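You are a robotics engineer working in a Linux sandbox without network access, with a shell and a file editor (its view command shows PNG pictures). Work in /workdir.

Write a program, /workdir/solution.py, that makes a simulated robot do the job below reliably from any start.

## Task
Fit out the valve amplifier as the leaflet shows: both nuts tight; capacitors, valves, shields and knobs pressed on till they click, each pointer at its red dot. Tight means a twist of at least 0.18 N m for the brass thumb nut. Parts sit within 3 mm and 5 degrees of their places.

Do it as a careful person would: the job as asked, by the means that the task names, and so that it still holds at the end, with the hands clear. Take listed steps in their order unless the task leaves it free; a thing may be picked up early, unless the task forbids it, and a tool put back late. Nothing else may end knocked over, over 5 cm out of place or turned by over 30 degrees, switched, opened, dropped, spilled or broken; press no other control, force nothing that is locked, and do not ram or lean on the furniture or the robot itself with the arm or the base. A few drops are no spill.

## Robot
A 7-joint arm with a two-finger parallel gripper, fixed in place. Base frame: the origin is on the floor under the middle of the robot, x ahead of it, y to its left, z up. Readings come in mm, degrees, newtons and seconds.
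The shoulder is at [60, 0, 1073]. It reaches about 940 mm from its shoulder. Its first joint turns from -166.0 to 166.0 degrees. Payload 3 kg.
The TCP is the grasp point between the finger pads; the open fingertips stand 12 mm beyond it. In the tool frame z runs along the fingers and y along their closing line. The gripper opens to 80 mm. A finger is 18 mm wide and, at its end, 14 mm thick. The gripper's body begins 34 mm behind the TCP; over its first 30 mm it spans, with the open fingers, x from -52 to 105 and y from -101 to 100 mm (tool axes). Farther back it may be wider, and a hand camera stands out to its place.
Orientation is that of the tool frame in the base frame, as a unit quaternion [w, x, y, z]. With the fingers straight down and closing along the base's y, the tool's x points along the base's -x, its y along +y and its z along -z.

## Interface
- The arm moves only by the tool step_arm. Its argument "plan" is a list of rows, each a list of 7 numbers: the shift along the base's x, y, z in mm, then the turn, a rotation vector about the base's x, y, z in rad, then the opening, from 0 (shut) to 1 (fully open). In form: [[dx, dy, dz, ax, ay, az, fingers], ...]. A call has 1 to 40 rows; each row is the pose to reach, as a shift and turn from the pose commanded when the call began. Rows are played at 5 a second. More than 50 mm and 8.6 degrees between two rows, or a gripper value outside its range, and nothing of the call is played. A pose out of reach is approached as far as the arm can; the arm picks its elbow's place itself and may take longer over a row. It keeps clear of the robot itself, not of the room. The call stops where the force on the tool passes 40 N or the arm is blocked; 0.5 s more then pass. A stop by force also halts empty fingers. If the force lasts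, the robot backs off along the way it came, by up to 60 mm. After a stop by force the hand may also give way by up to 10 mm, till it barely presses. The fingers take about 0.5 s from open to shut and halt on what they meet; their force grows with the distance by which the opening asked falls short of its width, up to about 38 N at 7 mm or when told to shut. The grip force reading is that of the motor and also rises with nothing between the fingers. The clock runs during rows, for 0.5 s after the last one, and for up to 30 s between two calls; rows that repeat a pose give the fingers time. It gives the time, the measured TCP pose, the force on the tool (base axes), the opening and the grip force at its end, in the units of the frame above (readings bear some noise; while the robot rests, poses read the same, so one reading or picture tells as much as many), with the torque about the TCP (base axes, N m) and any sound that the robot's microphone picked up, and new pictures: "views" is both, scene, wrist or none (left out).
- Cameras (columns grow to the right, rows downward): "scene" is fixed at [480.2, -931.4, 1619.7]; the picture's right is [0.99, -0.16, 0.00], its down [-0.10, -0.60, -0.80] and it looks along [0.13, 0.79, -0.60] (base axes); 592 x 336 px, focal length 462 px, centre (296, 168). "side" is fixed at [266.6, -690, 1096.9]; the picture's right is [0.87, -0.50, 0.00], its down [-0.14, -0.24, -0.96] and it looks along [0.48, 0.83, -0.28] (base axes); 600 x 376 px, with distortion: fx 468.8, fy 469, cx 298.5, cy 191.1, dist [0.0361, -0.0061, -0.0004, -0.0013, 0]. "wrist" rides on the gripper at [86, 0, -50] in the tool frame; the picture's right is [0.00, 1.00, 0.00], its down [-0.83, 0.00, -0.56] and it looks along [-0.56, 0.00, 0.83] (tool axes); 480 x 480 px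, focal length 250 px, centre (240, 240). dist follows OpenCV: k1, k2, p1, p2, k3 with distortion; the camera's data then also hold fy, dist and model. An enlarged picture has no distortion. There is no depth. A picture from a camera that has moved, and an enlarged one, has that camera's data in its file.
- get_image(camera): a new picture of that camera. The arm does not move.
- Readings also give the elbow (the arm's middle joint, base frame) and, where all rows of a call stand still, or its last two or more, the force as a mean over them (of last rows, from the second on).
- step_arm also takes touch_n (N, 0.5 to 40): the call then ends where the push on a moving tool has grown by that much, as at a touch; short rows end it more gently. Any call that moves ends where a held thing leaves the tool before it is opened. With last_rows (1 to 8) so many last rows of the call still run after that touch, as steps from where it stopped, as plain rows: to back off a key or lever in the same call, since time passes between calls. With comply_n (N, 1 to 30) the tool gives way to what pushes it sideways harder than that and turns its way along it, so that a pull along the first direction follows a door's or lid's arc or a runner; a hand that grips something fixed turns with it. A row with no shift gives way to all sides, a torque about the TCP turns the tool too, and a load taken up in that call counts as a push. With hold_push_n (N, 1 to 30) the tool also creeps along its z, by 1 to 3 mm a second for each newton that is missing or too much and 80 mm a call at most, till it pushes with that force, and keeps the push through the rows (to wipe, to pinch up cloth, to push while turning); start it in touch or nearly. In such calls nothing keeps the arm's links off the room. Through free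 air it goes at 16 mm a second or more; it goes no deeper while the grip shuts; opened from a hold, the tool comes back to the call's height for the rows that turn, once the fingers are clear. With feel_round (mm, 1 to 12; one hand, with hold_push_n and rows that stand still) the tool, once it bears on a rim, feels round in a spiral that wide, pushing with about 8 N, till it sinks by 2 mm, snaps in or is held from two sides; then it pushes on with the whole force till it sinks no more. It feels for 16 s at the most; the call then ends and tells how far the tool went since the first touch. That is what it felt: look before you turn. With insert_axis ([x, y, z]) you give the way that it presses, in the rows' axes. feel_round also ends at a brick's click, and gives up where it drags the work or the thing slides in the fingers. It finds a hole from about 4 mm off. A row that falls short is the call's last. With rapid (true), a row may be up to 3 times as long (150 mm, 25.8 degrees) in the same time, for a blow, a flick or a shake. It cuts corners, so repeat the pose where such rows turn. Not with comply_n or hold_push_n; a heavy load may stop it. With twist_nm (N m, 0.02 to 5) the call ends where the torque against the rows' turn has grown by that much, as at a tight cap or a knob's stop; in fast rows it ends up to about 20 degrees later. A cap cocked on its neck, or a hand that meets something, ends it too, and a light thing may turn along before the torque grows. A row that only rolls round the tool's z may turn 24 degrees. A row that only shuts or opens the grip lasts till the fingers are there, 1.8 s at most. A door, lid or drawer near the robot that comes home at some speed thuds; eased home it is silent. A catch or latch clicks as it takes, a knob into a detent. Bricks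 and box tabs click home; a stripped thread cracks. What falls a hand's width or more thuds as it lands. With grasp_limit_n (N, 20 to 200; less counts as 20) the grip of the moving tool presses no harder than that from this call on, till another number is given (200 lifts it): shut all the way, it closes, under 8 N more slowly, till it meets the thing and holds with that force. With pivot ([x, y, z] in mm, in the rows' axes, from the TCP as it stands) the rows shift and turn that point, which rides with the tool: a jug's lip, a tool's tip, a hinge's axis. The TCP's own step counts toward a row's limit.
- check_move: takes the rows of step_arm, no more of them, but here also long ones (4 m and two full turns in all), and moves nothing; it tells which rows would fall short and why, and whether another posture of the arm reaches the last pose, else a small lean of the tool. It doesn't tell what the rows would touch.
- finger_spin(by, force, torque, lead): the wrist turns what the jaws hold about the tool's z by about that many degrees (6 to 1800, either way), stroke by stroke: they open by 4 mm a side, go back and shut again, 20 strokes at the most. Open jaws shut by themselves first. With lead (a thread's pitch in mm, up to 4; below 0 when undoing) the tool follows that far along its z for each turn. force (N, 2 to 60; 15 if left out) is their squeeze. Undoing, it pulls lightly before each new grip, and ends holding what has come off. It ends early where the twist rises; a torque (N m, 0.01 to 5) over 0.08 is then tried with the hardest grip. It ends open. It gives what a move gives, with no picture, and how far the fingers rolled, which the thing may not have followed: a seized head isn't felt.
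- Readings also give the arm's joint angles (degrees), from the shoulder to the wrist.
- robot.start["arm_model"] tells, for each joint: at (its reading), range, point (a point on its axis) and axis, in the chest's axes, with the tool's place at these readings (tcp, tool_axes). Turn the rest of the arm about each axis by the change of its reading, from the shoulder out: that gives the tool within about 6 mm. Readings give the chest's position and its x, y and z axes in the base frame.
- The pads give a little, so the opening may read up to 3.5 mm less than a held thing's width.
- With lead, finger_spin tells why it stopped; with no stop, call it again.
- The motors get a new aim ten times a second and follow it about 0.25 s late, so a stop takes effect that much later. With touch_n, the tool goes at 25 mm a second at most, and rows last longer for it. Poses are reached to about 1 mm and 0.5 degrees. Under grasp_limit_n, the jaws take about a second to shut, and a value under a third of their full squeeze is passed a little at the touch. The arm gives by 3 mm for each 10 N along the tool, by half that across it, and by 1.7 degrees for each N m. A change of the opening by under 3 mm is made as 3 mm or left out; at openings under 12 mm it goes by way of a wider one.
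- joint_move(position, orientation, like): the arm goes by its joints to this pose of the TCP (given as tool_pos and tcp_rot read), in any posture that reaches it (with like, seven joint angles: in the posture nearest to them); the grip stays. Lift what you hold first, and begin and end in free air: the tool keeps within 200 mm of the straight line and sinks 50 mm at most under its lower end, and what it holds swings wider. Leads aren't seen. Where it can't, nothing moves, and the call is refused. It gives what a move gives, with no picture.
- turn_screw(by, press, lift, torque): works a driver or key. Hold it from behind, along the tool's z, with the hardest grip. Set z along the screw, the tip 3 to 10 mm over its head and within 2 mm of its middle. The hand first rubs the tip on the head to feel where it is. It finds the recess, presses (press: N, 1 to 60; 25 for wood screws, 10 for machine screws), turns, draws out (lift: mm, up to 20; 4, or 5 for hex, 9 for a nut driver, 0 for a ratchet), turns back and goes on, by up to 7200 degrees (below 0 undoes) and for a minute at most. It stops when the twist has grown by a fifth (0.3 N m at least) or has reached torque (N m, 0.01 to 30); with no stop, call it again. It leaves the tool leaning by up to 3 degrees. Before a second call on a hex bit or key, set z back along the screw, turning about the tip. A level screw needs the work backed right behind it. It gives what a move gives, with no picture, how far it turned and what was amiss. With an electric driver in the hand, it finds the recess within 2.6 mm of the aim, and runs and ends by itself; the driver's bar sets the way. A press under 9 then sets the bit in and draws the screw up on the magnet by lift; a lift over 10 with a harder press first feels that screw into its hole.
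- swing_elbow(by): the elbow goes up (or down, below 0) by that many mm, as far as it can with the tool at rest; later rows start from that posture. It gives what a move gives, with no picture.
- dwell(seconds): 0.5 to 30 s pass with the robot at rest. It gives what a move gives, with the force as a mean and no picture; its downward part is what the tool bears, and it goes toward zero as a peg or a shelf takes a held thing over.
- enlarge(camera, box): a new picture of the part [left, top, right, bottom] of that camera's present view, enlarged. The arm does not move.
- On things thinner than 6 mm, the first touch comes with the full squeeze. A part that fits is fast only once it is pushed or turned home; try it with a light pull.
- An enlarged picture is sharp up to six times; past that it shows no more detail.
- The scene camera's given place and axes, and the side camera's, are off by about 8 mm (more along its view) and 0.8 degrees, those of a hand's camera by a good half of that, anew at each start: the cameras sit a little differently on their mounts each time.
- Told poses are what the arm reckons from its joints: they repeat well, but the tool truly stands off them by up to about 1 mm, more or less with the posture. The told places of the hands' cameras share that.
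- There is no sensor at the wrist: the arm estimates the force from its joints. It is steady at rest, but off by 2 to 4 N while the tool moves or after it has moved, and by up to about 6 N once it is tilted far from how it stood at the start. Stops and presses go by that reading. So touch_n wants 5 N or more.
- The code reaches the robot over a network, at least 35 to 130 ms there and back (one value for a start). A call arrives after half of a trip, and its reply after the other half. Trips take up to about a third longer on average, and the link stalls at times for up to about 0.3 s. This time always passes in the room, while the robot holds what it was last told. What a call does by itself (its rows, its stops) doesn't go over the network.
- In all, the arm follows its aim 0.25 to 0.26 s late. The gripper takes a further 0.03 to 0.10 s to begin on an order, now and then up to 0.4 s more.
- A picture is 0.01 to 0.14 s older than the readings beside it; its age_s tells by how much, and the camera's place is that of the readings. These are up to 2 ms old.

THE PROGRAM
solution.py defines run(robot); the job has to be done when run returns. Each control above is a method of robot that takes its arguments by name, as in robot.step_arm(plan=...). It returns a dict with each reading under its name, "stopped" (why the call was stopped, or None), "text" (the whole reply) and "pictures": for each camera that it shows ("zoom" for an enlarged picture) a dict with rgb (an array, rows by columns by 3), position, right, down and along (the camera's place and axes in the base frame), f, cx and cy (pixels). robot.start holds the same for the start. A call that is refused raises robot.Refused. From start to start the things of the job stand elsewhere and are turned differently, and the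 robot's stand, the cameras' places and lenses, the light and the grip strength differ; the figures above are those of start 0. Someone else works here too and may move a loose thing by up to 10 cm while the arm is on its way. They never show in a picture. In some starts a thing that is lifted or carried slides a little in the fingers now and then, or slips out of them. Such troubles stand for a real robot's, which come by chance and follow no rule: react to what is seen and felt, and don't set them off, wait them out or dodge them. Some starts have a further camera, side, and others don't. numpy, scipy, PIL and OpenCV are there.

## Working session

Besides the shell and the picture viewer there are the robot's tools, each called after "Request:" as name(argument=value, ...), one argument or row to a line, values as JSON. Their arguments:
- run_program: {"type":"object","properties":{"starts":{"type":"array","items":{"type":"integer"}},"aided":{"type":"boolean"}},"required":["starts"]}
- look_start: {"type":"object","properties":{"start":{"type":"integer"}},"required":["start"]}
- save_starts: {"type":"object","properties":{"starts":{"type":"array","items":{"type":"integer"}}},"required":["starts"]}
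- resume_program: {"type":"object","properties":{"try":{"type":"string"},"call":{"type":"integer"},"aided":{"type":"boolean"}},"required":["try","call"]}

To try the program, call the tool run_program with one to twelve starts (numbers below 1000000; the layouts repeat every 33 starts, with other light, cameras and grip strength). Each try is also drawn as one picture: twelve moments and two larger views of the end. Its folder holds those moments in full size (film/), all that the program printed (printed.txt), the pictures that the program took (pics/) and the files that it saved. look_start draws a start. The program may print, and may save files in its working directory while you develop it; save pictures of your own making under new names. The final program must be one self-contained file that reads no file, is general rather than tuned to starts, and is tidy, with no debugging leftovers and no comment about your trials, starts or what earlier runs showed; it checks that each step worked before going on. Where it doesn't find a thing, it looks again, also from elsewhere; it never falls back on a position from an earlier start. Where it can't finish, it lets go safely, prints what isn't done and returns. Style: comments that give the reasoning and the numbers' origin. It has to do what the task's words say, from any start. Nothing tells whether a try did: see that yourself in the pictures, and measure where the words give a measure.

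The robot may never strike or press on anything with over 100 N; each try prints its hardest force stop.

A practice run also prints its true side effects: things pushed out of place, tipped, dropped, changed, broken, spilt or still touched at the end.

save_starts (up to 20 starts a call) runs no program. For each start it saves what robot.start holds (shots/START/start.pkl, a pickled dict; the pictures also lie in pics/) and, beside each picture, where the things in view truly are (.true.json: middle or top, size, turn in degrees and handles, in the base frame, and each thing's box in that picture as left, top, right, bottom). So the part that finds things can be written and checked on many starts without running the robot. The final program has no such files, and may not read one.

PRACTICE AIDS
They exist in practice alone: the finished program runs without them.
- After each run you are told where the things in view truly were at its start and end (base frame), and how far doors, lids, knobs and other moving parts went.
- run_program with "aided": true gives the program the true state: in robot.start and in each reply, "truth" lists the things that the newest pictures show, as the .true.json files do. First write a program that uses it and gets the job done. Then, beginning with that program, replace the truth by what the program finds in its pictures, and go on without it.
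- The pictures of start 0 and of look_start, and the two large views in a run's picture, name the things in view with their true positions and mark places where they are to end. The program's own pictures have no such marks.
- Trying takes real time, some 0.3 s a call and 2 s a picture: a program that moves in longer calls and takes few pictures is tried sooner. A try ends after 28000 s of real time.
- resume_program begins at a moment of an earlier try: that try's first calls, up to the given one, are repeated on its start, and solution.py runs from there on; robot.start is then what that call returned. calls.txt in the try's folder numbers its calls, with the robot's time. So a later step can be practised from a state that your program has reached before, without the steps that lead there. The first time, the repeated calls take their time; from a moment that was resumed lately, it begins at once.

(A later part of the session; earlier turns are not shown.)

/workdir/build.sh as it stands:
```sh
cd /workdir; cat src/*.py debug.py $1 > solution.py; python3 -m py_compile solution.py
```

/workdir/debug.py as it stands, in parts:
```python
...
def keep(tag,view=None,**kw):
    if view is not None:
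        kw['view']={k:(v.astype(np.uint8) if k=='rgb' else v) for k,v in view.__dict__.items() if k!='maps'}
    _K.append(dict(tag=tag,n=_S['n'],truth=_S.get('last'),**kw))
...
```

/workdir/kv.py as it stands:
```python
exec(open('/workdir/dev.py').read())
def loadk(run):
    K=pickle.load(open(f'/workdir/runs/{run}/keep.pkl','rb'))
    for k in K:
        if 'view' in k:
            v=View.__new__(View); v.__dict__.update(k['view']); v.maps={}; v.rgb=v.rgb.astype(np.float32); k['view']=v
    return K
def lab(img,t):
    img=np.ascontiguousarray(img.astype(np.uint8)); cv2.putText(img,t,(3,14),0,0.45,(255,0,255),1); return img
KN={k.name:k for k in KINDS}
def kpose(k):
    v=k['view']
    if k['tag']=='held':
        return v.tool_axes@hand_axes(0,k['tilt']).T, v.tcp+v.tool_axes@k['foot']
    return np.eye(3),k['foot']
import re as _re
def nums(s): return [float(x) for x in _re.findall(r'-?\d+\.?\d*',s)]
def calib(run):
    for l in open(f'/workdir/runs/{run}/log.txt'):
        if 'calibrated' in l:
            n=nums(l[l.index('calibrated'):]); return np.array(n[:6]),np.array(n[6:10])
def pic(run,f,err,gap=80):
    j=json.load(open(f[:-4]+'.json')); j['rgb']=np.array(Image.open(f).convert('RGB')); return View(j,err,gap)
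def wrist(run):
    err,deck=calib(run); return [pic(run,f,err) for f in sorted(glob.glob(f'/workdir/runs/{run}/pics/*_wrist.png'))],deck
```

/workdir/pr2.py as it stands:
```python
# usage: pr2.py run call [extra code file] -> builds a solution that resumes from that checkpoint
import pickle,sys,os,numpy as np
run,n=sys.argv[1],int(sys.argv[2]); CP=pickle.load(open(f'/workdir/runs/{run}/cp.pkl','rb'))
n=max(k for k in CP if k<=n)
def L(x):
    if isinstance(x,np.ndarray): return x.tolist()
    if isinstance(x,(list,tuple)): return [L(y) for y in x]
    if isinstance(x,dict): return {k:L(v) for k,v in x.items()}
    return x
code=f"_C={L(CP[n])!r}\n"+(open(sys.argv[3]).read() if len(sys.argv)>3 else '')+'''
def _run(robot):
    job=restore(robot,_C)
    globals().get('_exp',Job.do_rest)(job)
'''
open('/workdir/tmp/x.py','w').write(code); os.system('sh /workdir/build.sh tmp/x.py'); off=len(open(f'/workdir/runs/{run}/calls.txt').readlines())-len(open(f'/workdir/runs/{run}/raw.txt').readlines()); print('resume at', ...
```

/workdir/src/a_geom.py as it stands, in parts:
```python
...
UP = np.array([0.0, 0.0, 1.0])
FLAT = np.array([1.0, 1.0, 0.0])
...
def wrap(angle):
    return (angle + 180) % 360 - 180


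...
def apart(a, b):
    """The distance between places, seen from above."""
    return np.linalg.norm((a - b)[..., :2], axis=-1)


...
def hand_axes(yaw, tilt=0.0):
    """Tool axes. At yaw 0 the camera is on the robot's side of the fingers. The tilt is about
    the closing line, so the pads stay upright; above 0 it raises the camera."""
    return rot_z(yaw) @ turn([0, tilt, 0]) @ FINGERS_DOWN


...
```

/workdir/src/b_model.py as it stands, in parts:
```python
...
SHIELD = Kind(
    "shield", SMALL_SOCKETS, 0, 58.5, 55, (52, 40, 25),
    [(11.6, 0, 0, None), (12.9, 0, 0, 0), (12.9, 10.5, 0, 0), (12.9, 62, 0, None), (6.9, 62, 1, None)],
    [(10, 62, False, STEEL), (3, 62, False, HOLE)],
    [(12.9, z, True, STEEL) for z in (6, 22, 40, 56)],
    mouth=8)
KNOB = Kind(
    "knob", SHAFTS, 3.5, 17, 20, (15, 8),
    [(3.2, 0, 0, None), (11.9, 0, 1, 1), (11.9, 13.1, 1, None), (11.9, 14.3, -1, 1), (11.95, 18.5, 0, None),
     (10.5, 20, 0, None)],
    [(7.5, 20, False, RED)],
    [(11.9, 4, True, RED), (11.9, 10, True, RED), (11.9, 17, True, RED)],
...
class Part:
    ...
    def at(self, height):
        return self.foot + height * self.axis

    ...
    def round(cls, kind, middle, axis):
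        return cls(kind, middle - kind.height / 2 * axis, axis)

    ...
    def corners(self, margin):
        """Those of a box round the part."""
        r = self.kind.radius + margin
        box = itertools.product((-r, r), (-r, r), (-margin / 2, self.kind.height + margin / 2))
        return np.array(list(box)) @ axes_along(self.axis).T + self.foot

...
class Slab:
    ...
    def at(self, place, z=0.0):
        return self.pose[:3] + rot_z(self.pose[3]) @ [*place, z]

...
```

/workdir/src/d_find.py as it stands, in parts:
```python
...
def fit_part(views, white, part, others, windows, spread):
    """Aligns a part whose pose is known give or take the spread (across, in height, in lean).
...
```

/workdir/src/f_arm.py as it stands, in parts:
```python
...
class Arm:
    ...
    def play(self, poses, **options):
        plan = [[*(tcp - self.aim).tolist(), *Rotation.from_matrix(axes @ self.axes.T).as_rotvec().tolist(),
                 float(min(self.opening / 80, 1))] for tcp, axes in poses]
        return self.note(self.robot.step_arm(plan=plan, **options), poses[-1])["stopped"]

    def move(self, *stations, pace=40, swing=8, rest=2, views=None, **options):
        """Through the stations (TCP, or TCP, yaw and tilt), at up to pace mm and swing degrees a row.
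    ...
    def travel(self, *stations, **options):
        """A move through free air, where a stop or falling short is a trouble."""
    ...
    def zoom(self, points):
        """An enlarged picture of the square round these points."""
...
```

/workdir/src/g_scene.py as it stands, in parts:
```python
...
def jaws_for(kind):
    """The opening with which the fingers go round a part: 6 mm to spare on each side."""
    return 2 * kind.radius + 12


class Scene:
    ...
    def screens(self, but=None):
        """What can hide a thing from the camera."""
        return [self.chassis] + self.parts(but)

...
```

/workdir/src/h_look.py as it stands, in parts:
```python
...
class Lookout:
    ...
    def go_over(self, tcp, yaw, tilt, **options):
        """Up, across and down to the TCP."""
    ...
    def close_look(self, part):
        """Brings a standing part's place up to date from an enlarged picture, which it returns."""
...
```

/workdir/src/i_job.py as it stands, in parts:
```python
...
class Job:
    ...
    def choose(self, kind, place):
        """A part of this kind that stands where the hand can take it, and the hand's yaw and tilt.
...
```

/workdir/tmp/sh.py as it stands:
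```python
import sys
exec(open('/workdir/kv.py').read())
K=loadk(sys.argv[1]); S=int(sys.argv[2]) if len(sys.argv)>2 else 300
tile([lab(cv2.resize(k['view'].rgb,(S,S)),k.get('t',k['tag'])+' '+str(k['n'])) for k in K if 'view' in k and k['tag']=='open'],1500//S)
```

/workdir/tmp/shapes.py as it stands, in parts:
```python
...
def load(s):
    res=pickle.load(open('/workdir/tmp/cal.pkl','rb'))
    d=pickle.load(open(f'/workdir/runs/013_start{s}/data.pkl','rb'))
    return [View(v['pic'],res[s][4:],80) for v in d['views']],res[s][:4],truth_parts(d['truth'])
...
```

```bash
cd /workdir; for r in 034_start5 035_start5 037_start5 038_start5; do echo "== $r"; cut -c1-420 runs/$r/log.txt; done; awk '/^def trial/{f=1} /^def _exp/{f=0} f' runs/038_start5/solution.py
```

```text
== 034_start5
   1     48 plan knob 5.83 -59.88 0
   3     53 close knob [ 484.47 -197.21  744.22] [-0.1  -0.29  0.04] 0.94 0.96
   8     60 try knob 0 -71.88 22.60 [0.37 0.07 0.1 ] 0.95 [-0.5, -2.0, 0.3]
  13     66 try knob 0 -57.05 23.00 [-0.11 -0.17 -0.26] 0.96 [-2.1, -2.3, 0.7]
  18     72 try knob 0 -66.22 23.00 [-0.1   0.59 -0.12] 0.95 [0.7, -3.5, 1.8]
  23     79 try knob 0 -51.38 23.00 [-0.04  0.59 -0.2 ] 0.98 [0.1, -2.4, 0.6]
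  28     86 try knob 0 -60.55 23.00 [ 0.18  0.11 -0.26] 0.98 [-0.8, -1.7, -1.0]
  33     92 try knob 0 -69.72 22.60 [-0.    0.21 -0.31] 0.96 [-1.1, -2.1, 1.2]
  38     99 try knob 0 -54.89 23.00 [-0.12 -0.04 -0.18] 0.98 [-0.2, -1.5, 1.8]
  43    105 try knob 0 -64.05 23.00 [-0.03  0.19 -0.36] 0.97 [0.0, -2.5, 1.3]
  48    112 try knob 0 -49.22 23.00 [ 0.02 -0.27 -0.26] 0.98 [0.5, -1.6, 1.2]
  53    118 try knob 0 -58.39 23.00 [-0.08  0.6  -0.1 ] 0.97 [-0.9, -1.7, 1.8]
  58    125 try knob 0 -67.55 22.60 [ 0.17 -0.03 -0.11] 0.95 [0.2, -2.1, 0.6]
  63    131 try knob 0 -52.72 23.00 [-0.2   0.81 -0.12] 0.98 [0.6, -0.6, -1.2]
  68    138 try knob 0 -61.89 23.00 [-0.01  0.33 -0.31] 0.96 [-0.3, -2.0, 0.3]
  73    144 try knob 0 -71.06 22.60 [ 0.04  0.2  -0.18] 0.96 [-1.6, -3.5, 1.6]
  78    151 try knob 0 -56.22 23.00 [ 0.17  0.14 -0.06] 0.96 [-1.9, -3.3, 1.5]
  83    158 try knob 0 -65.39 23.00 [-0.15  0.49 -0.  ] 0.96 [-1.8, -2.6, 0.7]
  88    164 try knob 0 -50.56 23.00 [-0.19  0.02 -0.  ] 0.97 [-0.6, -2.7, 1.7]
  93    171 try knob 0 -59.72 23.00 [ 0.42 -0.01 -0.27] 0.98 [-0.3, -2.5, 0.2]
  98    177 try knob 0 -68.89 22.60 [ 0.01  0.79 -0.24] 0.95 [-1.4, -3.4, 0.3]
 103    184 try knob 0 -54.06 23.00 [ 0.07 -0.74 -0.2 ] 0.99 [-2.2, -2.8, 0.4]
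 108    190 try knob 0 -63.23 23.00 [ 0.19  0.17 -0.19] 0.96 [0.0, -1.2, -0.7]
 113    196 try knob 0 -48.39 23.00 [-0.04  0.19 -0.04] 0.97 [-1.3, -0.2, 0.8]
 118    203 try knob 0 -57.56 23.00 [ 0.2   0.12 -0.31] 0.98 [-1.9, -2.6, 0.7]
 123    209 try knob 0 -66.73 23.00 [ 0.1   0.09 -0.2 ] 0.95 [-1.5, -1.9, 1.1]
 128    216 try knob 0 -51.89 22.60 [-7.64  4.96  6.8 ] 0.29 [-1.3, -1.1, 1.2]
== 035_start5
   1     48 plan knob 5.83 -59.88 0
   3     52 close knob [ 484.45 -197.17  744.22] [-0.12 -0.24  0.04] 0.94 0.96
  29     93 try knob 5.50 [ 0.35  0.2  -0.12] 0.97 [22.6, 23.0, 22.6, 22.6, 23.0, 22.6, 23.0, 23.0]
  55    132 try knob 5.50 [-0.32 -5.24  0.73] 0.56 [23.0, 23.0, 22.6, 23.0, 23.0, 22.6, 23.0, 22.6]
  81    171 try knob 5.50 [ 2.07  0.54 -0.35] 0.96 [22.6, 22.6, 22.6, 22.6, 23.0, 22.6, 23.0, 23.0]
 107    210 try knob 5.50 [-2.23 -0.61  0.12] 0.96 [23.0, 23.0, 22.6, 23.0, 23.0, 22.6, 23.0, 22.6]
 133    250 try knob 5.50 [-3.08  4.52  3.68] 0.26 [23.0, 23.0, 22.6, 23.0, 22.6, 23.0, 23.0, 22.6]
== 037_start5
   1     48 plan knob 5.83 -59.88 0
   3     53 close knob [ 484.47 -197.21  744.22] [-0.1  -0.29  0.04] 0.92 0.97
 405    554 STUCK? knob 66 -52.92 [-0.16 -6.   -0.3 ] 0.97 22.6/0.3 23.0/0.4 23.0/0.1 23.0/0.0 23.0/-0.2 23.0/0.3 23.0/0.1 23.0/-0.1 23.0/0.3 23.0/-0.1 23.0/-0.1 23.0/0.5 23.0/-0.8 22.6/0.2 23.0/-0.1 23.0/-0.0 23.0/-0.0 23.0/0.5 22.6/0.6 23.0/-0.5 23.0/-0.1 23.0/0.6 23.0/-0.1 23.0/-0.2 23.0/0.3 23.0/0.2 22.6/-0.8 23.0/0.3 23.0/0.3 23.0/-0.7 23.0/0.7 22.6/-0.6 23.0/0.2 23.0/0.2 22.6/-0.7 23.0/0.3 23.0/-0.3 23.0/0.2 23
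 408    558   regrip [-0.41  0.03 -0.25] 0.95
 486    654 through knob 23.0/-0.9 23.0/0.8 23.0/-0.8 23.0/0.4 23.0/-0.5 23.0/0.5 23.0/0.4 23.0/-0.1 23.0/-0.2 22.6/-0.1 23.0/0.2 23.0/-0.3 23.0/0.2
 487    656 plan shield 25.00 40.37 0
 489    662 close shield [498.83 311.46 744.27] [ 0.2   0.13 -0.01] 0.97 0.99
 603    804 STUCK? shield 18 31.36 [ 0.32  4.35 -1.07] 0.97 26.1/0.2 25.0/0.5 25.7/0.0 25.7/-0.3 25.4/0.1 26.1/-0.2 25.4/0.1 25.7/-0.0 25.7/0.2 25.4/0.3 25.7/-0.1 25.7/0.4 25.4/0.4 26.1/-0.0 25.4/-0.2 25.7/0.5 25.7/-0.3 25.4/0.2 25.4/4.4
 606    807   regrip [ 0.41  4.37 -1.06] 0.97
 609    810   regrip [ 0.53  4.42 -1.03] 0.96
 612    813   regrip [ 0.71  4.52 -1.01] 0.96
 615    816   regrip [ 0.77  4.64 -0.91] 0.97
== 038_start5
   1     48 plan shield 25.00 40.37 0
   3     55 close shield [498.91 311.25 744.26] [ 0.28 -0.09 -0.02] 0.97 1.00
  85    154 HEARD ['heard: thud, thud']
  98    170 STUCK? shield 29 53.06 [ 1.93  3.44 -2.84] 0.13 29:26.1 48:25.4 36:25.7 55:25.7 43:25.4 32:26.1 /-0.4 50:25.0 39:0.0 27:0.0 46:0.0 35:0.0 53:0.0 /3.4
def trial(job,kind,n,tilt=0,dz=0,aside=0,every=6,limit=200):
    arm,scene,lk=job.arm,job.scene,job.lookout
    part,yaw0,_=job.choose(kind,kind.places[0])
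    arm.opening=jaws_for(kind)
    lk.go_over(part.at(kind.height+30),yaw0,tilt); lk.close_look(part)
    out=[]
    for i in range(n):
        yaw=yaw0+((i*0.618034)%1-0.5)*30
        tcp=part.at(kind.grip+dz)-aside*hand_axes(yaw,0)[:,0]
        arm.move((tcp,yaw,tilt),pace=10,swing=8,rest=0)
        arm.opening=0; arm.play([(arm.aim,arm.axes)],grasp_limit_n=limit); out.append(f'{yaw:.0f}:{arm.gap}')
        arm.opening=jaws_for(kind); arm.play([(arm.aim,arm.axes)])
        if i%every<every-1: continue
        f0=part.foot.copy(); v=arm.zoom(part.corners(10))
        seen,share,tint=max((fit_part([v],lk.white,Part(kind,f0+s*hand_axes(yaw,0)[:,1]),scene.screens(part),(3,1.5,0.8),(3,1,3)) for s in (-4,0,4)),key=lambda f:f[1])
        d=(seen.middle-part.middle)@hand_axes(yaw,0)
        out.append(f'/{d[1]:.1f}')
        if abs(d[1])>3 or share<0.5:
            log('STUCK?',kind.name,i,yaw,d,share,' '.join(out[-14:])); out=[]; keep('open',t=kind.name+str(i),view=v)
            return False
        if share>0.6: part.foot=seen.middle*FLAT+f0[2]*UP
    log('through',kind.name,n,tilt,dz,' '.join(out[-28:]))
    arm.travel(arm.aim+40*UP); return True
```

```bash
cd /workdir; python3 - <<'E'
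import glob,json
for d in sorted(glob.glob('shots/*'),key=lambda s:int(s.split('/')[1]))[:33]:
    f=glob.glob(d+'/pics/*scene*.true.json')
    t=json.load(open(f[0])); t=t if isinstance(t,list) else t.get('things',t)
    print(d[6:],[(x['name'][:11],x['yaw']) for x in t if 'shield' in x['name'] or 'tray' in x['name'] or 'rack' in x['name'] or 'rectif' in x['name'] or 'knob' in x['name']][:6]) if int(d[6:])<8 else 0
E
cat > tmp/e2.py <<'E'
def _exp(job):
    arm,scene,lk=job.arm,job.scene,job.lookout
    kind=SHIELD
    part,yaw0,_=job.choose(kind,kind.places[0])
    arm.opening=jaws_for(kind)
    lk.go_over(part.at(kind.height+30),yaw0,0); lk.close_look(part)
    def truth():
        t=[x for x in arm.robot.get_image(camera='scene')['truth'] if 'shield' in x['name']]
        return min(t,key=lambda x:apart(np.array(x['centre']),part.foot))
    t=truth(); c0=np.array(t['centre']); rng=np.random.default_rng(1)
    for phase,n in PH:
        out=[]
        for i in range(n):
            want=t['yaw']+phase+rng.uniform(-1.5,1.5)
            yaw=yaw0+(want-yaw0+15)%30-15
            tcp=part.at(kind.grip)+(np.array(t['centre'])-c0)*FLAT+rng.normal(0,0.5,3)
            arm.move((tcp,yaw,0),pace=10,swing=8,rest=0)
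            arm.opening=0; arm.play([(arm.aim,arm.axes)]*2); g=arm.gap
            arm.opening=jaws_for(kind); arm.play([(arm.aim,arm.axes)]*2)
            u=truth(); d=(np.array(u['centre'])-t['centre'])@hand_axes(yaw,0)
            out.append(f"{g}/{wrap(u['yaw']-t['yaw']):.0f}"); t=u
            if abs(d[1])>3 or u['tilt']>3:
                print('STUCK',phase,i,d.round(1),u['tilt'],' '.join(out[-12:])); return
        print('through',phase,n,' '.join(out[-12:]))
PH=[(0,70),(15,60)]
E
grep -n "plan shield" runs/044_start48/log.txt; n=$(grep "plan shield" runs/044_start48/log.txt | head -1 | awk '{print $1}'); python3 pr2.py 044_start48 $n tmp/e2.py
```

```text
0 [('valve shiel', -90.0), ('valve shiel', -90.0), ('valve shiel', -90.0), ('rectifier v', -90.0)]
1 [('valve shiel', -89.0), ('valve shiel', -89.0), ('valve shiel', -89.0), ('rectifier v', -89.0)]
2 [('valve shiel', -90.0), ('valve shiel', -90.0), ('valve shiel', -90.0), ('rectifier v', -90.0)]
3 [('valve shiel', -90.0), ('valve shiel', -90.0), ('valve shiel', -90.0), ('rectifier v', -90.0)]
4 [('valve shiel', -90.0), ('valve shiel', -90.0), ('valve shiel', -90.0), ('rectifier v', -90.0)]
5 [('valve shiel', -92.0), ('valve shiel', -92.0), ('valve shiel', -92.0), ('rectifier v', -92.0)]
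6 [('valve shiel', -90.0), ('valve shiel', -90.0), ('valve shiel', -90.0), ('rectifier v', -90.0)]
7 [('valve shiel', -89.0), ('valve shiel', -89.0), ('valve shiel', -89.0), ('rectifier v', -89.0)]
200: 236    940 plan shield 10.80 36.18 0
213: 252    978 plan shield 12.36 41.56 0
227: 274   1031 plan shield 16.92 46.24 0
resume at 236 fitted 14
```

Request:
resume_program(
  try="044_start48",
  call=236,
  aided=true,
)

```text
start 48: the program ran to its end; ended at 1032 s after 104 calls; force stops 2, the hardest at 47 N; side effects: va shield2 is still touched; picture: runs/046_start48/film.png
truly, at the start (base frame, mm): amplifier chassis middle [710.0, 48.0, 794.0], turned -90.0 degrees; ring transformer middle [791.0, -207.0, 763.0], turned -89.0 degrees; clamp disc middle [711.0, -207.0, 749.0], turned -89.0 degrees; ring transformer middle [792.0, -311.0, 763.0], turned -89.0 degrees; clamp disc middle [712.0, -311.0, 749.0], turned -89.0 degrees; small valve middle [666.0, 447.0, 773.0], turned -93.0 degrees; valve shield middle [598.0, 450.0, 776.0], turned -93.0 degrees; small valve middle [663.0, 375.0, 773.0], turned -93.0 degrees; valve shield middle [595.0, 378.0, 776.0], turned -93.0 degrees; small valve middle [660.0, 303.0, 773.0], turned -93.0 degrees; valve shield middle [592.0, 306.0, 776.0], turned -93.0 degrees; rectifier valve middle [734.0, 444.0, 791.0], turned -93.0 degrees; power valve middle [731.0, 372.0, 786.0], turned -93.0 degrees; power valve middle [727.0, 300.0, 786.0], turned -93.0 degrees; can capacitor middle [802.0, 440.0, 770.0], turned -93.0 degrees; can capacitor middle [795.0, 297.0, 770.0], turned -93.0 degrees
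truly, at the end (base frame, mm): amplifier chassis middle [709.0, 48.0, 794.0], turned -90.0 degrees; ring transformer middle [770.0, -66.0, 810.0], turned -69.0 degrees; clamp disc middle [770.0, -67.0, 832.0], turned -147.0 degrees; ring transformer middle [769.0, 162.0, 810.0], turned -43.0 degrees; clamp disc middle [768.0, 163.0, 832.0], turned -41.0 degrees; small valve middle [642.0, 173.0, 822.0], turned -166.0 degrees; valve shield middle [580.0, 451.0, 776.0], turned -93.0 degrees; small valve middle [643.0, 119.0, 822.0], turned -178.0 degrees; valve shield middle [577.0, 379.0, 776.0], turned -93.0 degrees; small valve middle [643.0, 66.0, 822.0], turned -94.0 degrees; valve shield middle [570.0, 310.0, 778.0], turned -91.0 degrees; rectifier valve middle [705.0, 123.0, 840.0], turned -128.0 degrees; power valve middle [705.0, 48.0, 834.0], turned -120.0 degrees; power valve middle [706.0, -27.0, 835.0], turned -121.0 degrees; can capacitor middle [773.0, 78.0, 817.0], turned -125.0 degrees; can capacitor middle [774.0, 18.0, 817.0], turned -95.0 degrees
STUCK 0 24 [ 0.3  3.6 -2. ] 11 26.0/0 26.0/0 26.0/0 26.0/0 26.0/0 26.0/0 26.0/0 26.0/0 26.0/0 26.0/0 26.0/0 24.3/0
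```

```bash
cd /workdir; awk '/^def gentle/{f=1} /^def _exp/{f=0} f' runs/037_start5/solution.py | head -12; sed -n '60,104p' runs/046_start48/raw.txt | grep step_arm | cut -c1-140 | tail -7
```

```text
def gentle(arm,kind):
    w={KNOB:23.3,SHIELD:25.6}[kind]
    arm.grip(w+1.8); arm.grip(w-1.4); arm.grip(0)
def plain(arm,kind): arm.grip(0,grasp_limit_n=200)
95 1025.1 step_arm {} [572.0, 308.3, 799.2] F[1.5, -0.5, 0.1] T[0.02, 0.13, 0.07] g38.1 j[23.1, 33.3, 7.7, 116.0, -8.1, 31.0, 7.9] ['stops s
97 1026.1 step_arm {} [571.6, 308.9, 797.9] F[-0.1, -0.9, 0.7] T[0.05, -0.07, 0.06] g38.1 j[23.3, 33.5, 7.5, 115.9, -7.9, 31.0, 8.7] ['stops
98 1027.3 step_arm {} [571.6, 308.9, 797.8] F[0.0, -0.5, 0.8] T[0.02, -0.03, 0.06] g26.0 j[23.3, 33.5, 7.5, 116.0, -7.9, 30.9, 8.7] ['stops 
99 1028.5 step_arm {} [571.6, 308.9, 797.8] F[0.0, -0.5, 0.7] T[0.03, -0.02, 0.06] g38.1 j[23.3, 33.5, 7.5, 116.0, -7.9, 30.9, 8.7] ['stops 
101 1029.5 step_arm {} [571.4, 307.1, 799.3] F[0.3, -1.3, -0.5] T[0.16, 0.02, 0.08] g38.1 j[22.8, 33.2, 7.9, 116.2, -8.2, 31.0, 7.1] ['stops
102 1030.6 step_arm {} [571.2, 307.1, 799.8] F[1.4, -1.3, 1.1] T[0.27, 0.21, 0.01] g24.3 j[22.7, 33.1, 8.0, 116.2, -8.1, 31.2, 7.0] ['stops 
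103 1031.6 step_arm {} [571.3, 307.0, 799.6] F[3.0, -1.5, 1.8] T[0.23, 0.17, 0.05] g37.2 j[22.7, 33.1, 8.0, 116.2, -8.1, 31.2, 6.9] ['stops 
```

```bash
cd /workdir; python3 - <<'E'
s=open('tmp/e2.py').read()
s=s.replace("for phase,n in PH:","for phase,n,shut,side in PH:").replace("arm.opening=0;","arm.opening=shut;")
s=s.replace("+rng.normal(0,0.5,3)","+rng.normal(0,0.5,3)+side*(-1)**i*hand_axes(yaw,0)[:,1]")
s=s.replace('out.append(f"{g}/','out.append(f"{g}:{gf}/').replace("g=arm.gap","g=arm.gap; gf=round(arm.reply['gripper_force'])")
s=s.replace("print('STUCK',phase,","print('STUCK',shut,side,phase,").replace("print('through',phase,","print('through',shut,side,phase,")
s=s.replace("PH=[(0,70),(15,60)]","PH=[(0,50,24.8,1.5),(0,40,24.8,0),(0,30,0,1.5)]")
open('tmp/e2.py','w').write(s)
E
python3 pr2.py 044_start48 236 tmp/e2.py
```

```text
resume at 236 fitted 14
```

Request:
resume_program(
  try="044_start48",
  call=236,
  aided=true,
)

```text
start 48: the program ran to its end; ended at 1273 s after 380 calls; force stops 0; side effects: none; picture: runs/047_start48/film.png
truly, at the start (base frame, mm): amplifier chassis middle [710.0, 48.0, 794.0], turned -90.0 degrees; ring transformer middle [791.0, -207.0, 763.0], turned -89.0 degrees; clamp disc middle [711.0, -207.0, 749.0], turned -89.0 degrees; ring transformer middle [792.0, -311.0, 763.0], turned -89.0 degrees; clamp disc middle [712.0, -311.0, 749.0], turned -89.0 degrees; small valve middle [666.0, 447.0, 773.0], turned -93.0 degrees; valve shield middle [598.0, 450.0, 776.0], turned -93.0 degrees; small valve middle [663.0, 375.0, 773.0], turned -93.0 degrees; valve shield middle [595.0, 378.0, 776.0], turned -93.0 degrees; small valve middle [660.0, 303.0, 773.0], turned -93.0 degrees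; valve shield middle [592.0, 306.0, 776.0], turned -93.0 degrees; rectifier valve middle [734.0, 444.0, 791.0], turned -93.0 degrees; power valve middle [731.0, 372.0, 786.0], turned -93.0 degrees; power valve middle [727.0, 300.0, 786.0], turned -93.0 degrees; can capacitor middle [802.0, 440.0, 770.0], turned -93.0 degrees; can capacitor middle [795.0, 297.0, 770.0], turned -93.0 degrees
truly, at the end (base frame, mm): amplifier chassis middle [709.0, 48.0, 794.0], turned -90.0 degrees; ring transformer middle [770.0, -66.0, 810.0], turned -69.0 degrees; clamp disc middle [770.0, -67.0, 832.0], turned -147.0 degrees; ring transformer middle [769.0, 162.0, 810.0], turned -43.0 degrees; clamp disc middle [768.0, 163.0, 832.0], turned -41.0 degrees; small valve middle [642.0, 173.0, 822.0], turned -166.0 degrees; valve shield middle [581.0, 450.0, 776.0], turned -93.0 degrees; small valve middle [643.0, 119.0, 822.0], turned -178.0 degrees; valve shield middle [577.0, 378.0, 776.0], turned -93.0 degrees; small valve middle [643.0, 66.0, 822.0], turned -94.0 degrees; valve shield middle [571.0, 305.0, 776.0], turned -94.0 degrees; rectifier valve middle [705.0, 123.0, 840.0], turned -128.0 degrees; power valve middle [705.0, 48.0, 834.0], turned -120.0 degrees; power valve middle [706.0, -27.0, 835.0], turned -121.0 degrees; can capacitor middle [773.0, 78.0, 817.0], turned -125.0 degrees; can capacitor middle [774.0, 18.0, 817.0], turned -95.0 degrees
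through 24.8 1.5 0 50 25.7:20/0 26.0:21/0 26.0:21/0 26.0:21/0 26.0:20/0 26.0:21/0 25.7:18/-1 25.7:20/0 25.7:20/0 26.0:20/0 26.0:21/0 26.0:20/0
through 24.8 0 0 40 26.0:20/0 26.0:20/0 26.0:20/-1 26.0:21/1 26.0:21/0 26.0:21/0 26.0:20/-1 26.0:20/0 26.0:20/0 26.0:20/0 26.0:20/0 26.0:20/0
STUCK 0 1.5 0 3 [-0.4 -3.6  0. ] 0 26.0:41/1 26.0:41/0 26.0:41/0 26.0:41/-1
```

```bash
cd /workdir; for r in 027_start10 027_start5; do awk '/plan shield/{f=1} f' runs/$r/log.txt | grep -E "gripped|lowered|felt|pressed|DONE" | sed 's/stopped in row.*//; s/\[.*//' | cut -c12-60 | tr '\n' '|'; echo; done; cat > tmp/e3.py <<'E'
def _exp(job):
    arm,scene,lk=job.arm,job.scene,job.lookout
    rng=np.random.default_rng(2)
    for kind,shut,n in ((KNOB,21.9,110),(SHIELD,24.6,110)):
        part,yaw0,_=job.choose(kind,kind.places[0])
        arm.opening=jaws_for(kind)
        lk.go_over(part.at(kind.height+30),yaw0,0); lk.close_look(part); out=[]
        for i in range(n):
            yaw=yaw0+rng.uniform(-15,15); off=rng.normal(0,0.8,3)*[1,1,0.5]
            tcp=part.at(kind.grip)+off
            arm.move((tcp,yaw,0),pace=10,swing=8,rest=0)
            arm.opening=shut; arm.play([(arm.aim,arm.axes)]*2); out.append(f"{arm.gap}:{arm.reply['gripper_force']:.0f}")
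            arm.opening=jaws_for(kind); arm.play([(arm.aim,arm.axes)]*2)
            part.foot=part.foot+(off@arm.axes[:,1])*arm.axes[:,1]*FLAT
            if i%5<4: continue
            f0=part.foot.copy(); v=arm.zoom(part.corners(10))
            seen,share,tint=max((fit_part([v],lk.white,Part(kind,f0+s*hand_axes(yaw,0)[:,1]),scene.screens(part),(3,1.5,0.8),(3,1,3)) for s in (-4,0,4)),key=lambda f:f[1])
            d=(seen.middle-part.middle)@hand_axes(yaw,0)
            if abs(d[1])>3.3 or share<0.5:
                print('STUCK?',kind.name,i,d.round(1),share,' '.join(out[-14:])); keep('open',t=kind.name+str(i),view=v); return
            part.foot=seen.middle*FLAT+f0[2]*UP
        print('through',kind.name,n,sorted(set(out)))
        arm.travel(arm.aim+40*UP)
E
python3 pr2.py 044_start48 236 tmp/e3.py
```

```text
 gripped 25.40 18.30 | lowered 7.26 | felt 2 0.46 False | pressed top 1.06 True| DONE shield (-66, 19)| gripped 25.40 20.20 | lowered 1.66 | pressed top 1.16 True| DONE shield (-66, 72)| gripped 25.90 19.10 | lowered 8.22 | felt 2 2.23 False | pressed top 1.32 True| DONE shield (-66, 125)| gripped 23.10 33.40 | lowered 5.48 | pressed 4.18 True| DONE knob (-66, -131)| gripped 22.90 32.80 | lowered 5.20 | pressed 4.10 True| DONE knob (-66, -83)| gripped 23.10 32.90 | lowered 15.60 | felt 2 4.30 True | DONE knob (-66, -35)|
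 gripped 25.40 19.40 | lowered 0.47 | pressed top 0.67 True| DONE shield (-66, 19)| gripped 25.00 19.40 | lowered 7.36 | felt 2 0.66 False | pressed top 0.45 True| DONE shield (-66, 72)| gripped 25.40 19.40 | lowered 1.37 | pressed top 0.57 True| DONE shield (-66, 125)| gripped 23.00 39.30 | lowered 4.75 | pressed 3.25 True| DONE knob (-66, -131)| gripped 23.00 39.00 | lowered 4.91 | pressed 1.11 True| DONE knob (-66, -83)| gripped 22.60 38.70 | lowered 4.69 | pressed 0.39 True| DONE knob (-66, -35)|
resume at 236 fitted 14
```

Request:
resume_program(
  try="044_start48",
  call=236,
)

```text
start 48: the program ran to its end; ended at 1412 s after 390 calls; force stops 0; side effects: none; picture: runs/048_start48/film.png
truly, at the start (base frame, mm): amplifier chassis middle [710.0, 48.0, 794.0], turned -90.0 degrees; ring transformer middle [791.0, -207.0, 763.0], turned -89.0 degrees; clamp disc middle [711.0, -207.0, 749.0], turned -89.0 degrees; ring transformer middle [792.0, -311.0, 763.0], turned -89.0 degrees; clamp disc middle [712.0, -311.0, 749.0], turned -89.0 degrees; small valve middle [666.0, 447.0, 773.0], turned -93.0 degrees; valve shield middle [598.0, 450.0, 776.0], turned -93.0 degrees; small valve middle [663.0, 375.0, 773.0], turned -93.0 degrees; valve shield middle [595.0, 378.0, 776.0], turned -93.0 degrees; small valve middle [660.0, 303.0, 773.0], turned -93.0 degrees; valve shield middle [592.0, 306.0, 776.0], turned -93.0 degrees; rectifier valve middle [734.0, 444.0, 791.0], turned -93.0 degrees; power valve middle [731.0, 372.0, 786.0], turned -93.0 degrees; power valve middle [727.0, 300.0, 786.0], turned -93.0 degrees; can capacitor middle [802.0, 440.0, 770.0], turned -93.0 degrees; can capacitor middle [795.0, 297.0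, 770.0], turned -93.0 degrees
truly, at the end (base frame, mm): amplifier chassis middle [709.0, 48.0, 794.0], turned -90.0 degrees; ring transformer middle [770.0, -66.0, 810.0], turned -69.0 degrees; clamp disc middle [770.0, -67.0, 832.0], turned -147.0 degrees; ring transformer middle [769.0, 162.0, 810.0], turned -43.0 degrees; clamp disc middle [768.0, 163.0, 832.0], turned -41.0 degrees; small valve middle [642.0, 173.0, 822.0], turned -166.0 degrees; valve shield middle [580.0, 451.0, 776.0], turned -93.0 degrees; small valve middle [643.0, 119.0, 822.0], turned -178.0 degrees; valve shield middle [577.0, 379.0, 776.0], turned -93.0 degrees; small valve middle [643.0, 66.0, 822.0], turned -94.0 degrees; valve shield middle [576.0, 306.0, 777.0], turned -90.0 degrees; rectifier valve middle [705.0, 123.0, 840.0], turned -128.0 degrees; power valve middle [705.0, 48.0, 834.0], turned -120.0 degrees; power valve middle [706.0, -27.0, 835.0], turned -121.0 degrees; can capacitor middle [773.0, 78.0, 817.0], turned -125.0 degrees; can capacitor middle [774.0, 18.0, 817.0], turned -95.0 degrees
through knob 110 ['23.0:18', '23.0:19', '23.0:20', '23.1:18', '23.1:19', '23.1:20', '23.1:21', '23.3:19', '23.3:20', '23.5:18', '23.5:19', '23.5:20']
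STUCK? shield 9 [-1.6 -3.5 -1.2] 0.9690721649484536 25.2:16 25.3:20 26.0:21 25.3:20 26.0:20 25.2:20 25.7:20 25.3:20 25.5:20 25.5:19
```

```bash
cd /workdir; python3 tmp/sh.py 048_start48 500; tail -4 runs/048_start48/raw.txt | cut -c1-150
```

```text
387 1409.9 step_arm {} [572.2, 309.8, 800.5] F[0.2, -1.7, 0.4] T[0.13, -0.13, 0.02] g37.6 j[22.2, 33.4, 8.8, 115.6, -9.4, 31.8, 0.6] ['stops so far: 1
388 1411.3 step_arm {} [572.1, 310.3, 800.9] F[-0.3, -0.4, 2.6] T[0.15, -0.01, 0.14] g25.5 j[22.2, 33.4, 8.8, 115.5, -9.2, 31.9, 1.0] ['stops so far: 
389 1412.4 step_arm {} [572.2, 310.3, 800.6] F[1.1, -1.6, 1.9] T[0.07, 0.01, 0.15] g37.6 j[22.3, 33.4, 8.7, 115.5, -9.2, 31.9, 1.0] ['stops so far: 1,
390 1412.4 enlarge {'camera': 'wrist', 'box': [119, 207, 353, 441]} None FNone TNone gNone jNone ['2.05 times; it has an f, cx and cy of its own']
```

View /workdir/tmp/m.png

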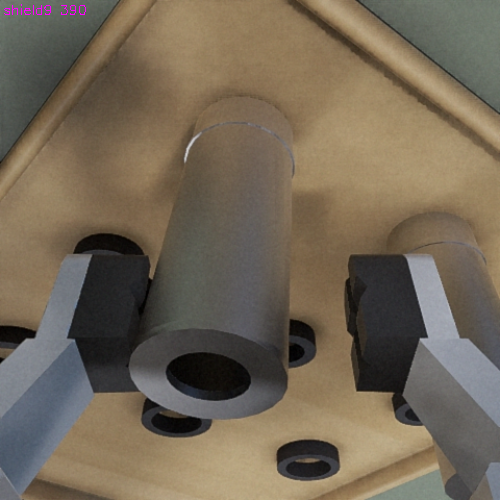

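```bash
cd /workdir; python3 - <<'E'
s=open('tmp/e2.py').read()
s=s.replace("rng.normal(0,0.5,3)","rng.normal(0,0.8,3)*[1,1,0.6]").replace("uniform(-1.5,1.5)","uniform(-2,2)").replace("default_rng(1)","default_rng(5)")
s=s.replace("if abs(d[1])>3 or u['tilt']>3:","if abs(d[1]-(tcp-part.foot-(np.array(t0['centre'])-c0))@arm.axes[:,1])>3 or u['tilt']>3:").replace("u=truth();","t0=t; u=truth();")
s=s.replace("PH=[(0,50,24.8,1.5),(0,40,24.8,0),(0,30,0,1.5)]","PH=[(0,150,24.9,0),(15,60,24.9,0)]")
open('tmp/e2.py','w').write(s)
E
python3 pr2.py 044_start48 236 tmp/e2.py
```

```text
resume at 236 fitted 14
```

Request:
resume_program(
  try="044_start48",
  call=236,
  aided=true,
)

```text
start 48: the program ran to its end; ended at 1810 s after 832 calls; force stops 0; side effects: va shield2 is still touched; picture: runs/049_start48/film.png
truly, at the start (base frame, mm): amplifier chassis middle [710.0, 48.0, 794.0], turned -90.0 degrees; ring transformer middle [791.0, -207.0, 763.0], turned -89.0 degrees; clamp disc middle [711.0, -207.0, 749.0], turned -89.0 degrees; ring transformer middle [792.0, -311.0, 763.0], turned -89.0 degrees; clamp disc middle [712.0, -311.0, 749.0], turned -89.0 degrees; small valve middle [666.0, 447.0, 773.0], turned -93.0 degrees; valve shield middle [598.0, 450.0, 776.0], turned -93.0 degrees; small valve middle [663.0, 375.0, 773.0], turned -93.0 degrees; valve shield middle [595.0, 378.0, 776.0], turned -93.0 degrees; small valve middle [660.0, 303.0, 773.0], turned -93.0 degrees; valve shield middle [592.0, 306.0, 776.0], turned -93.0 degrees; rectifier valve middle [734.0, 444.0, 791.0], turned -93.0 degrees; power valve middle [731.0, 372.0, 786.0], turned -93.0 degrees; power valve middle [727.0, 300.0, 786.0], turned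 -93.0 degrees; can capacitor middle [802.0, 440.0, 770.0], turned -93.0 degrees; can capacitor middle [795.0, 297.0, 770.0], turned -93.0 degrees
truly, at the end (base frame, mm): amplifier chassis middle [709.0, 48.0, 794.0], turned -90.0 degrees; ring transformer middle [770.0, -66.0, 810.0], turned -69.0 degrees; clamp disc middle [770.0, -67.0, 832.0], turned -147.0 degrees; ring transformer middle [769.0, 162.0, 810.0], turned -43.0 degrees; clamp disc middle [768.0, 163.0, 832.0], turned -41.0 degrees; small valve middle [642.0, 173.0, 822.0], turned -166.0 degrees; valve shield middle [579.0, 453.0, 776.0], turned -93.0 degrees; small valve middle [643.0, 119.0, 822.0], turned -178.0 degrees; valve shield middle [575.0, 381.0, 776.0], turned -93.0 degrees; small valve middle [643.0, 66.0, 822.0], turned -94.0 degrees; valve shield middle [548.0, 377.0, 777.0], turned -76.0 degrees; rectifier valve middle [705.0, 123.0, 840.0], turned -128.0 degrees; power valve middle [705.0, 48.0, 834.0], turned -120.0 degrees; power valve middle [706.0, -27.0, 835.0], turned -121.0 degrees; can capacitor middle [773.0, 78.0, 817.0], turned -125.0 degrees; can capacitor middle [774.0, 18.0, 817.0], turned -95.0 degrees
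through 24.9 0 0 150 26.0:21/0 26.0:21/0 26.0:20/0 25.5:18/5 26.0:20/0 26.0:21/0 26.0:20/0 26.0:20/0 26.0:20/0 26.0:20/0 26.0:20/0 26.0:20/0
STUCK 24.9 0 15 56 [ 0.3  5.8 -1. ] 4 25.3:0/0 25.3:0/-1 25.2:41/1 25.2:0/0 25.3:0/-1 25.3:0/1 25.3:1/0 25.2:41/0 25.2:0/1 25.3:1/0 25.3:0/0 24.7:40/0
```

```bash
cd /workdir; grep -E "^(290|291|292) " runs/044_start46/raw.txt | cut -c1-330; cat runs/044_start*/log.txt | awk '$3=="deck"{print $NF}' | sort | uniq -c | tr '\n' ' '; cat runs/044_start*/log.txt | grep "pointer off" | awk '{print $NF}' | tr '\n' ' ' | cut -c1-600; for s in 50 51; do grep -A16 "held thing left" runs/044_start$s/log.txt | grep -v known | cut -c1-160; done
```

```text
290 1172.7 step_arm {'touch_n': 7} [562.5, 479.6, 784.0] F[-0.8, 0.9, 1.0] T[0.0, -0.12, -0.01] g32.5 j[43.9, 48.0, -0.3, 90.3, 0.2, 41.8, -5.3] ['stops so far: 1, the hardest at 40 N']
291 1173.5 step_arm {} [562.3, 479.2, 783.7] F[-1.6, 0.9, 1.4] T[-0.05, -0.1, -0.12] g30.0 j[43.9, 48.0, -0.2, 90.3, 0.3, 41.9, -5.4] ['stops so far: 2, the hardest at 40 N', 'stopped in row 1: the force on the tool passed its limit at 40 N (the readings are from after the stop); the commanded pose is now the measured one']
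292 1174.7 step_arm {} [562.8, 479.5, 783.9] F[-1.9, 0.4, -0.1] T[-0.08, -0.28, -0.04] g35.8 j[43.8, 48.1, -0.2, 90.2, 0.3, 42.0, -5.4] ['stops so far: 2, the hardest at 40 N']
      1 0.52       1 0.57       1 0.61       1 0.73       2 0.75       1 0.78       1 0.79       2 0.81       1 0.82       3 0.83       2 0.84       2 0.85       5 0.86       6 0.87       9 0.88      14 0.89       8 0.90       4 0.91       7 0.92      11 0.93       7 0.94      14 0.95       7 0.96       7 0.97       2 0.98       2 0.99       1 1.00 8.63 0.67 -0.29 1.66 102.76 99.67 104.97 107.52 100.07 103.57 101.74 -93.95 101.64 -92.16 95.62 101.54 101.73 100.25 -122.05 121.04 100.76 -31.09 119.52 -30.22 119.11 123.41 -43.49 135.80 120.02 -46.48 -29.99 -13.04 112.55 -24.98 -0.32 -0.11 -2.98 -0.05 -0.76 -0.53 3.46 -1.13 -0.34 -3.07 -1.32 -2.91 0.23 
  71    182 TROUBLE the arm was stopped on its way (stopped in row 5: the held thing left the tool)
  71    182 SURVEY [ 595.52 -187.27  751.76]
  74    195 tray [ 645.62 -219.26  744.34    6.59] 0.90
  74    195 candidates thumb nut [(0.94, [595.0, -188.0, 752.0], 0), (0.19, [698.0, -36.0, 799.0], 0), (0.19, [641.0, -57.0, 746.0], 0), (0.14, [603.0, -57.0, 7
  80    214 inspected thumb nut [ 595.52 -187.27  751.76] 0.00 -> thumb nut [ 594.8  -187.89  751.67] 0.41 127.82 0.63
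  80    214    shown 1.00 sunk 0.00
  80    214 plan thumb nut 19.73 -14.36 0
  82    230 close thumb nut [ 594.71 -187.83  744.29] [-0.09  0.06 -0.05] 0.98 0.99
  84    233 down [ 0.47 -0.69  0.03] None
  85    235 gripped 25.70 38.70 [-0.9, 0.6, 1.0]
  85    235 bring 25.00 4.97 None
  86    241 deck [-0.91 -0.12  0.07 -0.21] 0.89
  88    245 lowered 49.82 [-0.1, 0.4, 2.1] stopped in row 6: the force on the tool changed by as much as was asked; the commanded pose now lies on the row's lin
 195    830 TROUBLE the arm was stopped on its way (stopped in row 5: the held thing left the tool)
 195    830 SURVEY [619.67 351.39 773.23]
 198    843 tray [651.75 424.64 745.02   1.56] 0.91
 198    843 candidates shield [(0.93, [550.0, 422.0, 776.0], 0), (0.89, [551.0, 350.0, 776.0], 0), (0.87, [548.0, 494.0, 776.0], 0), (0.38, [482.0, 380.0, 753.0
 198    843 candidates small valve [(0.69, [592.0, 336.0, 756.0], 97), (0.67, [616.0, 496.0, 773.0], 0), (0.55, [617.0, 424.0, 773.0], 0), (0.4, [485.0, 249.0, 
 204    880 inspected small valve [619.67 351.39 773.23] 0.00 -> small valve [611.92 342.48 765.3 ] 32.70 -145.26 0.43
 204    880    shown 1.00 sunk 0.04
 210    911 inspected shield [549.55 421.98 775.63] 0.00 -> shield [549.44 421.95 775.97] 0.08 4.60 0.97
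 210    911    shown 1.00 sunk 0.00
 216    942 inspected shield [551.4  349.94 775.72] 0.00 -> shield [551.6  350.13 775.84] 0.26 -132.56 0.96
 216    942    shown 1.00 sunk 0.00
 222    971 inspected shield [547.78 494.09 775.62] 0.00 -> shield [547.79 494.03 775.83] 0.12 -31.54 0.97
```

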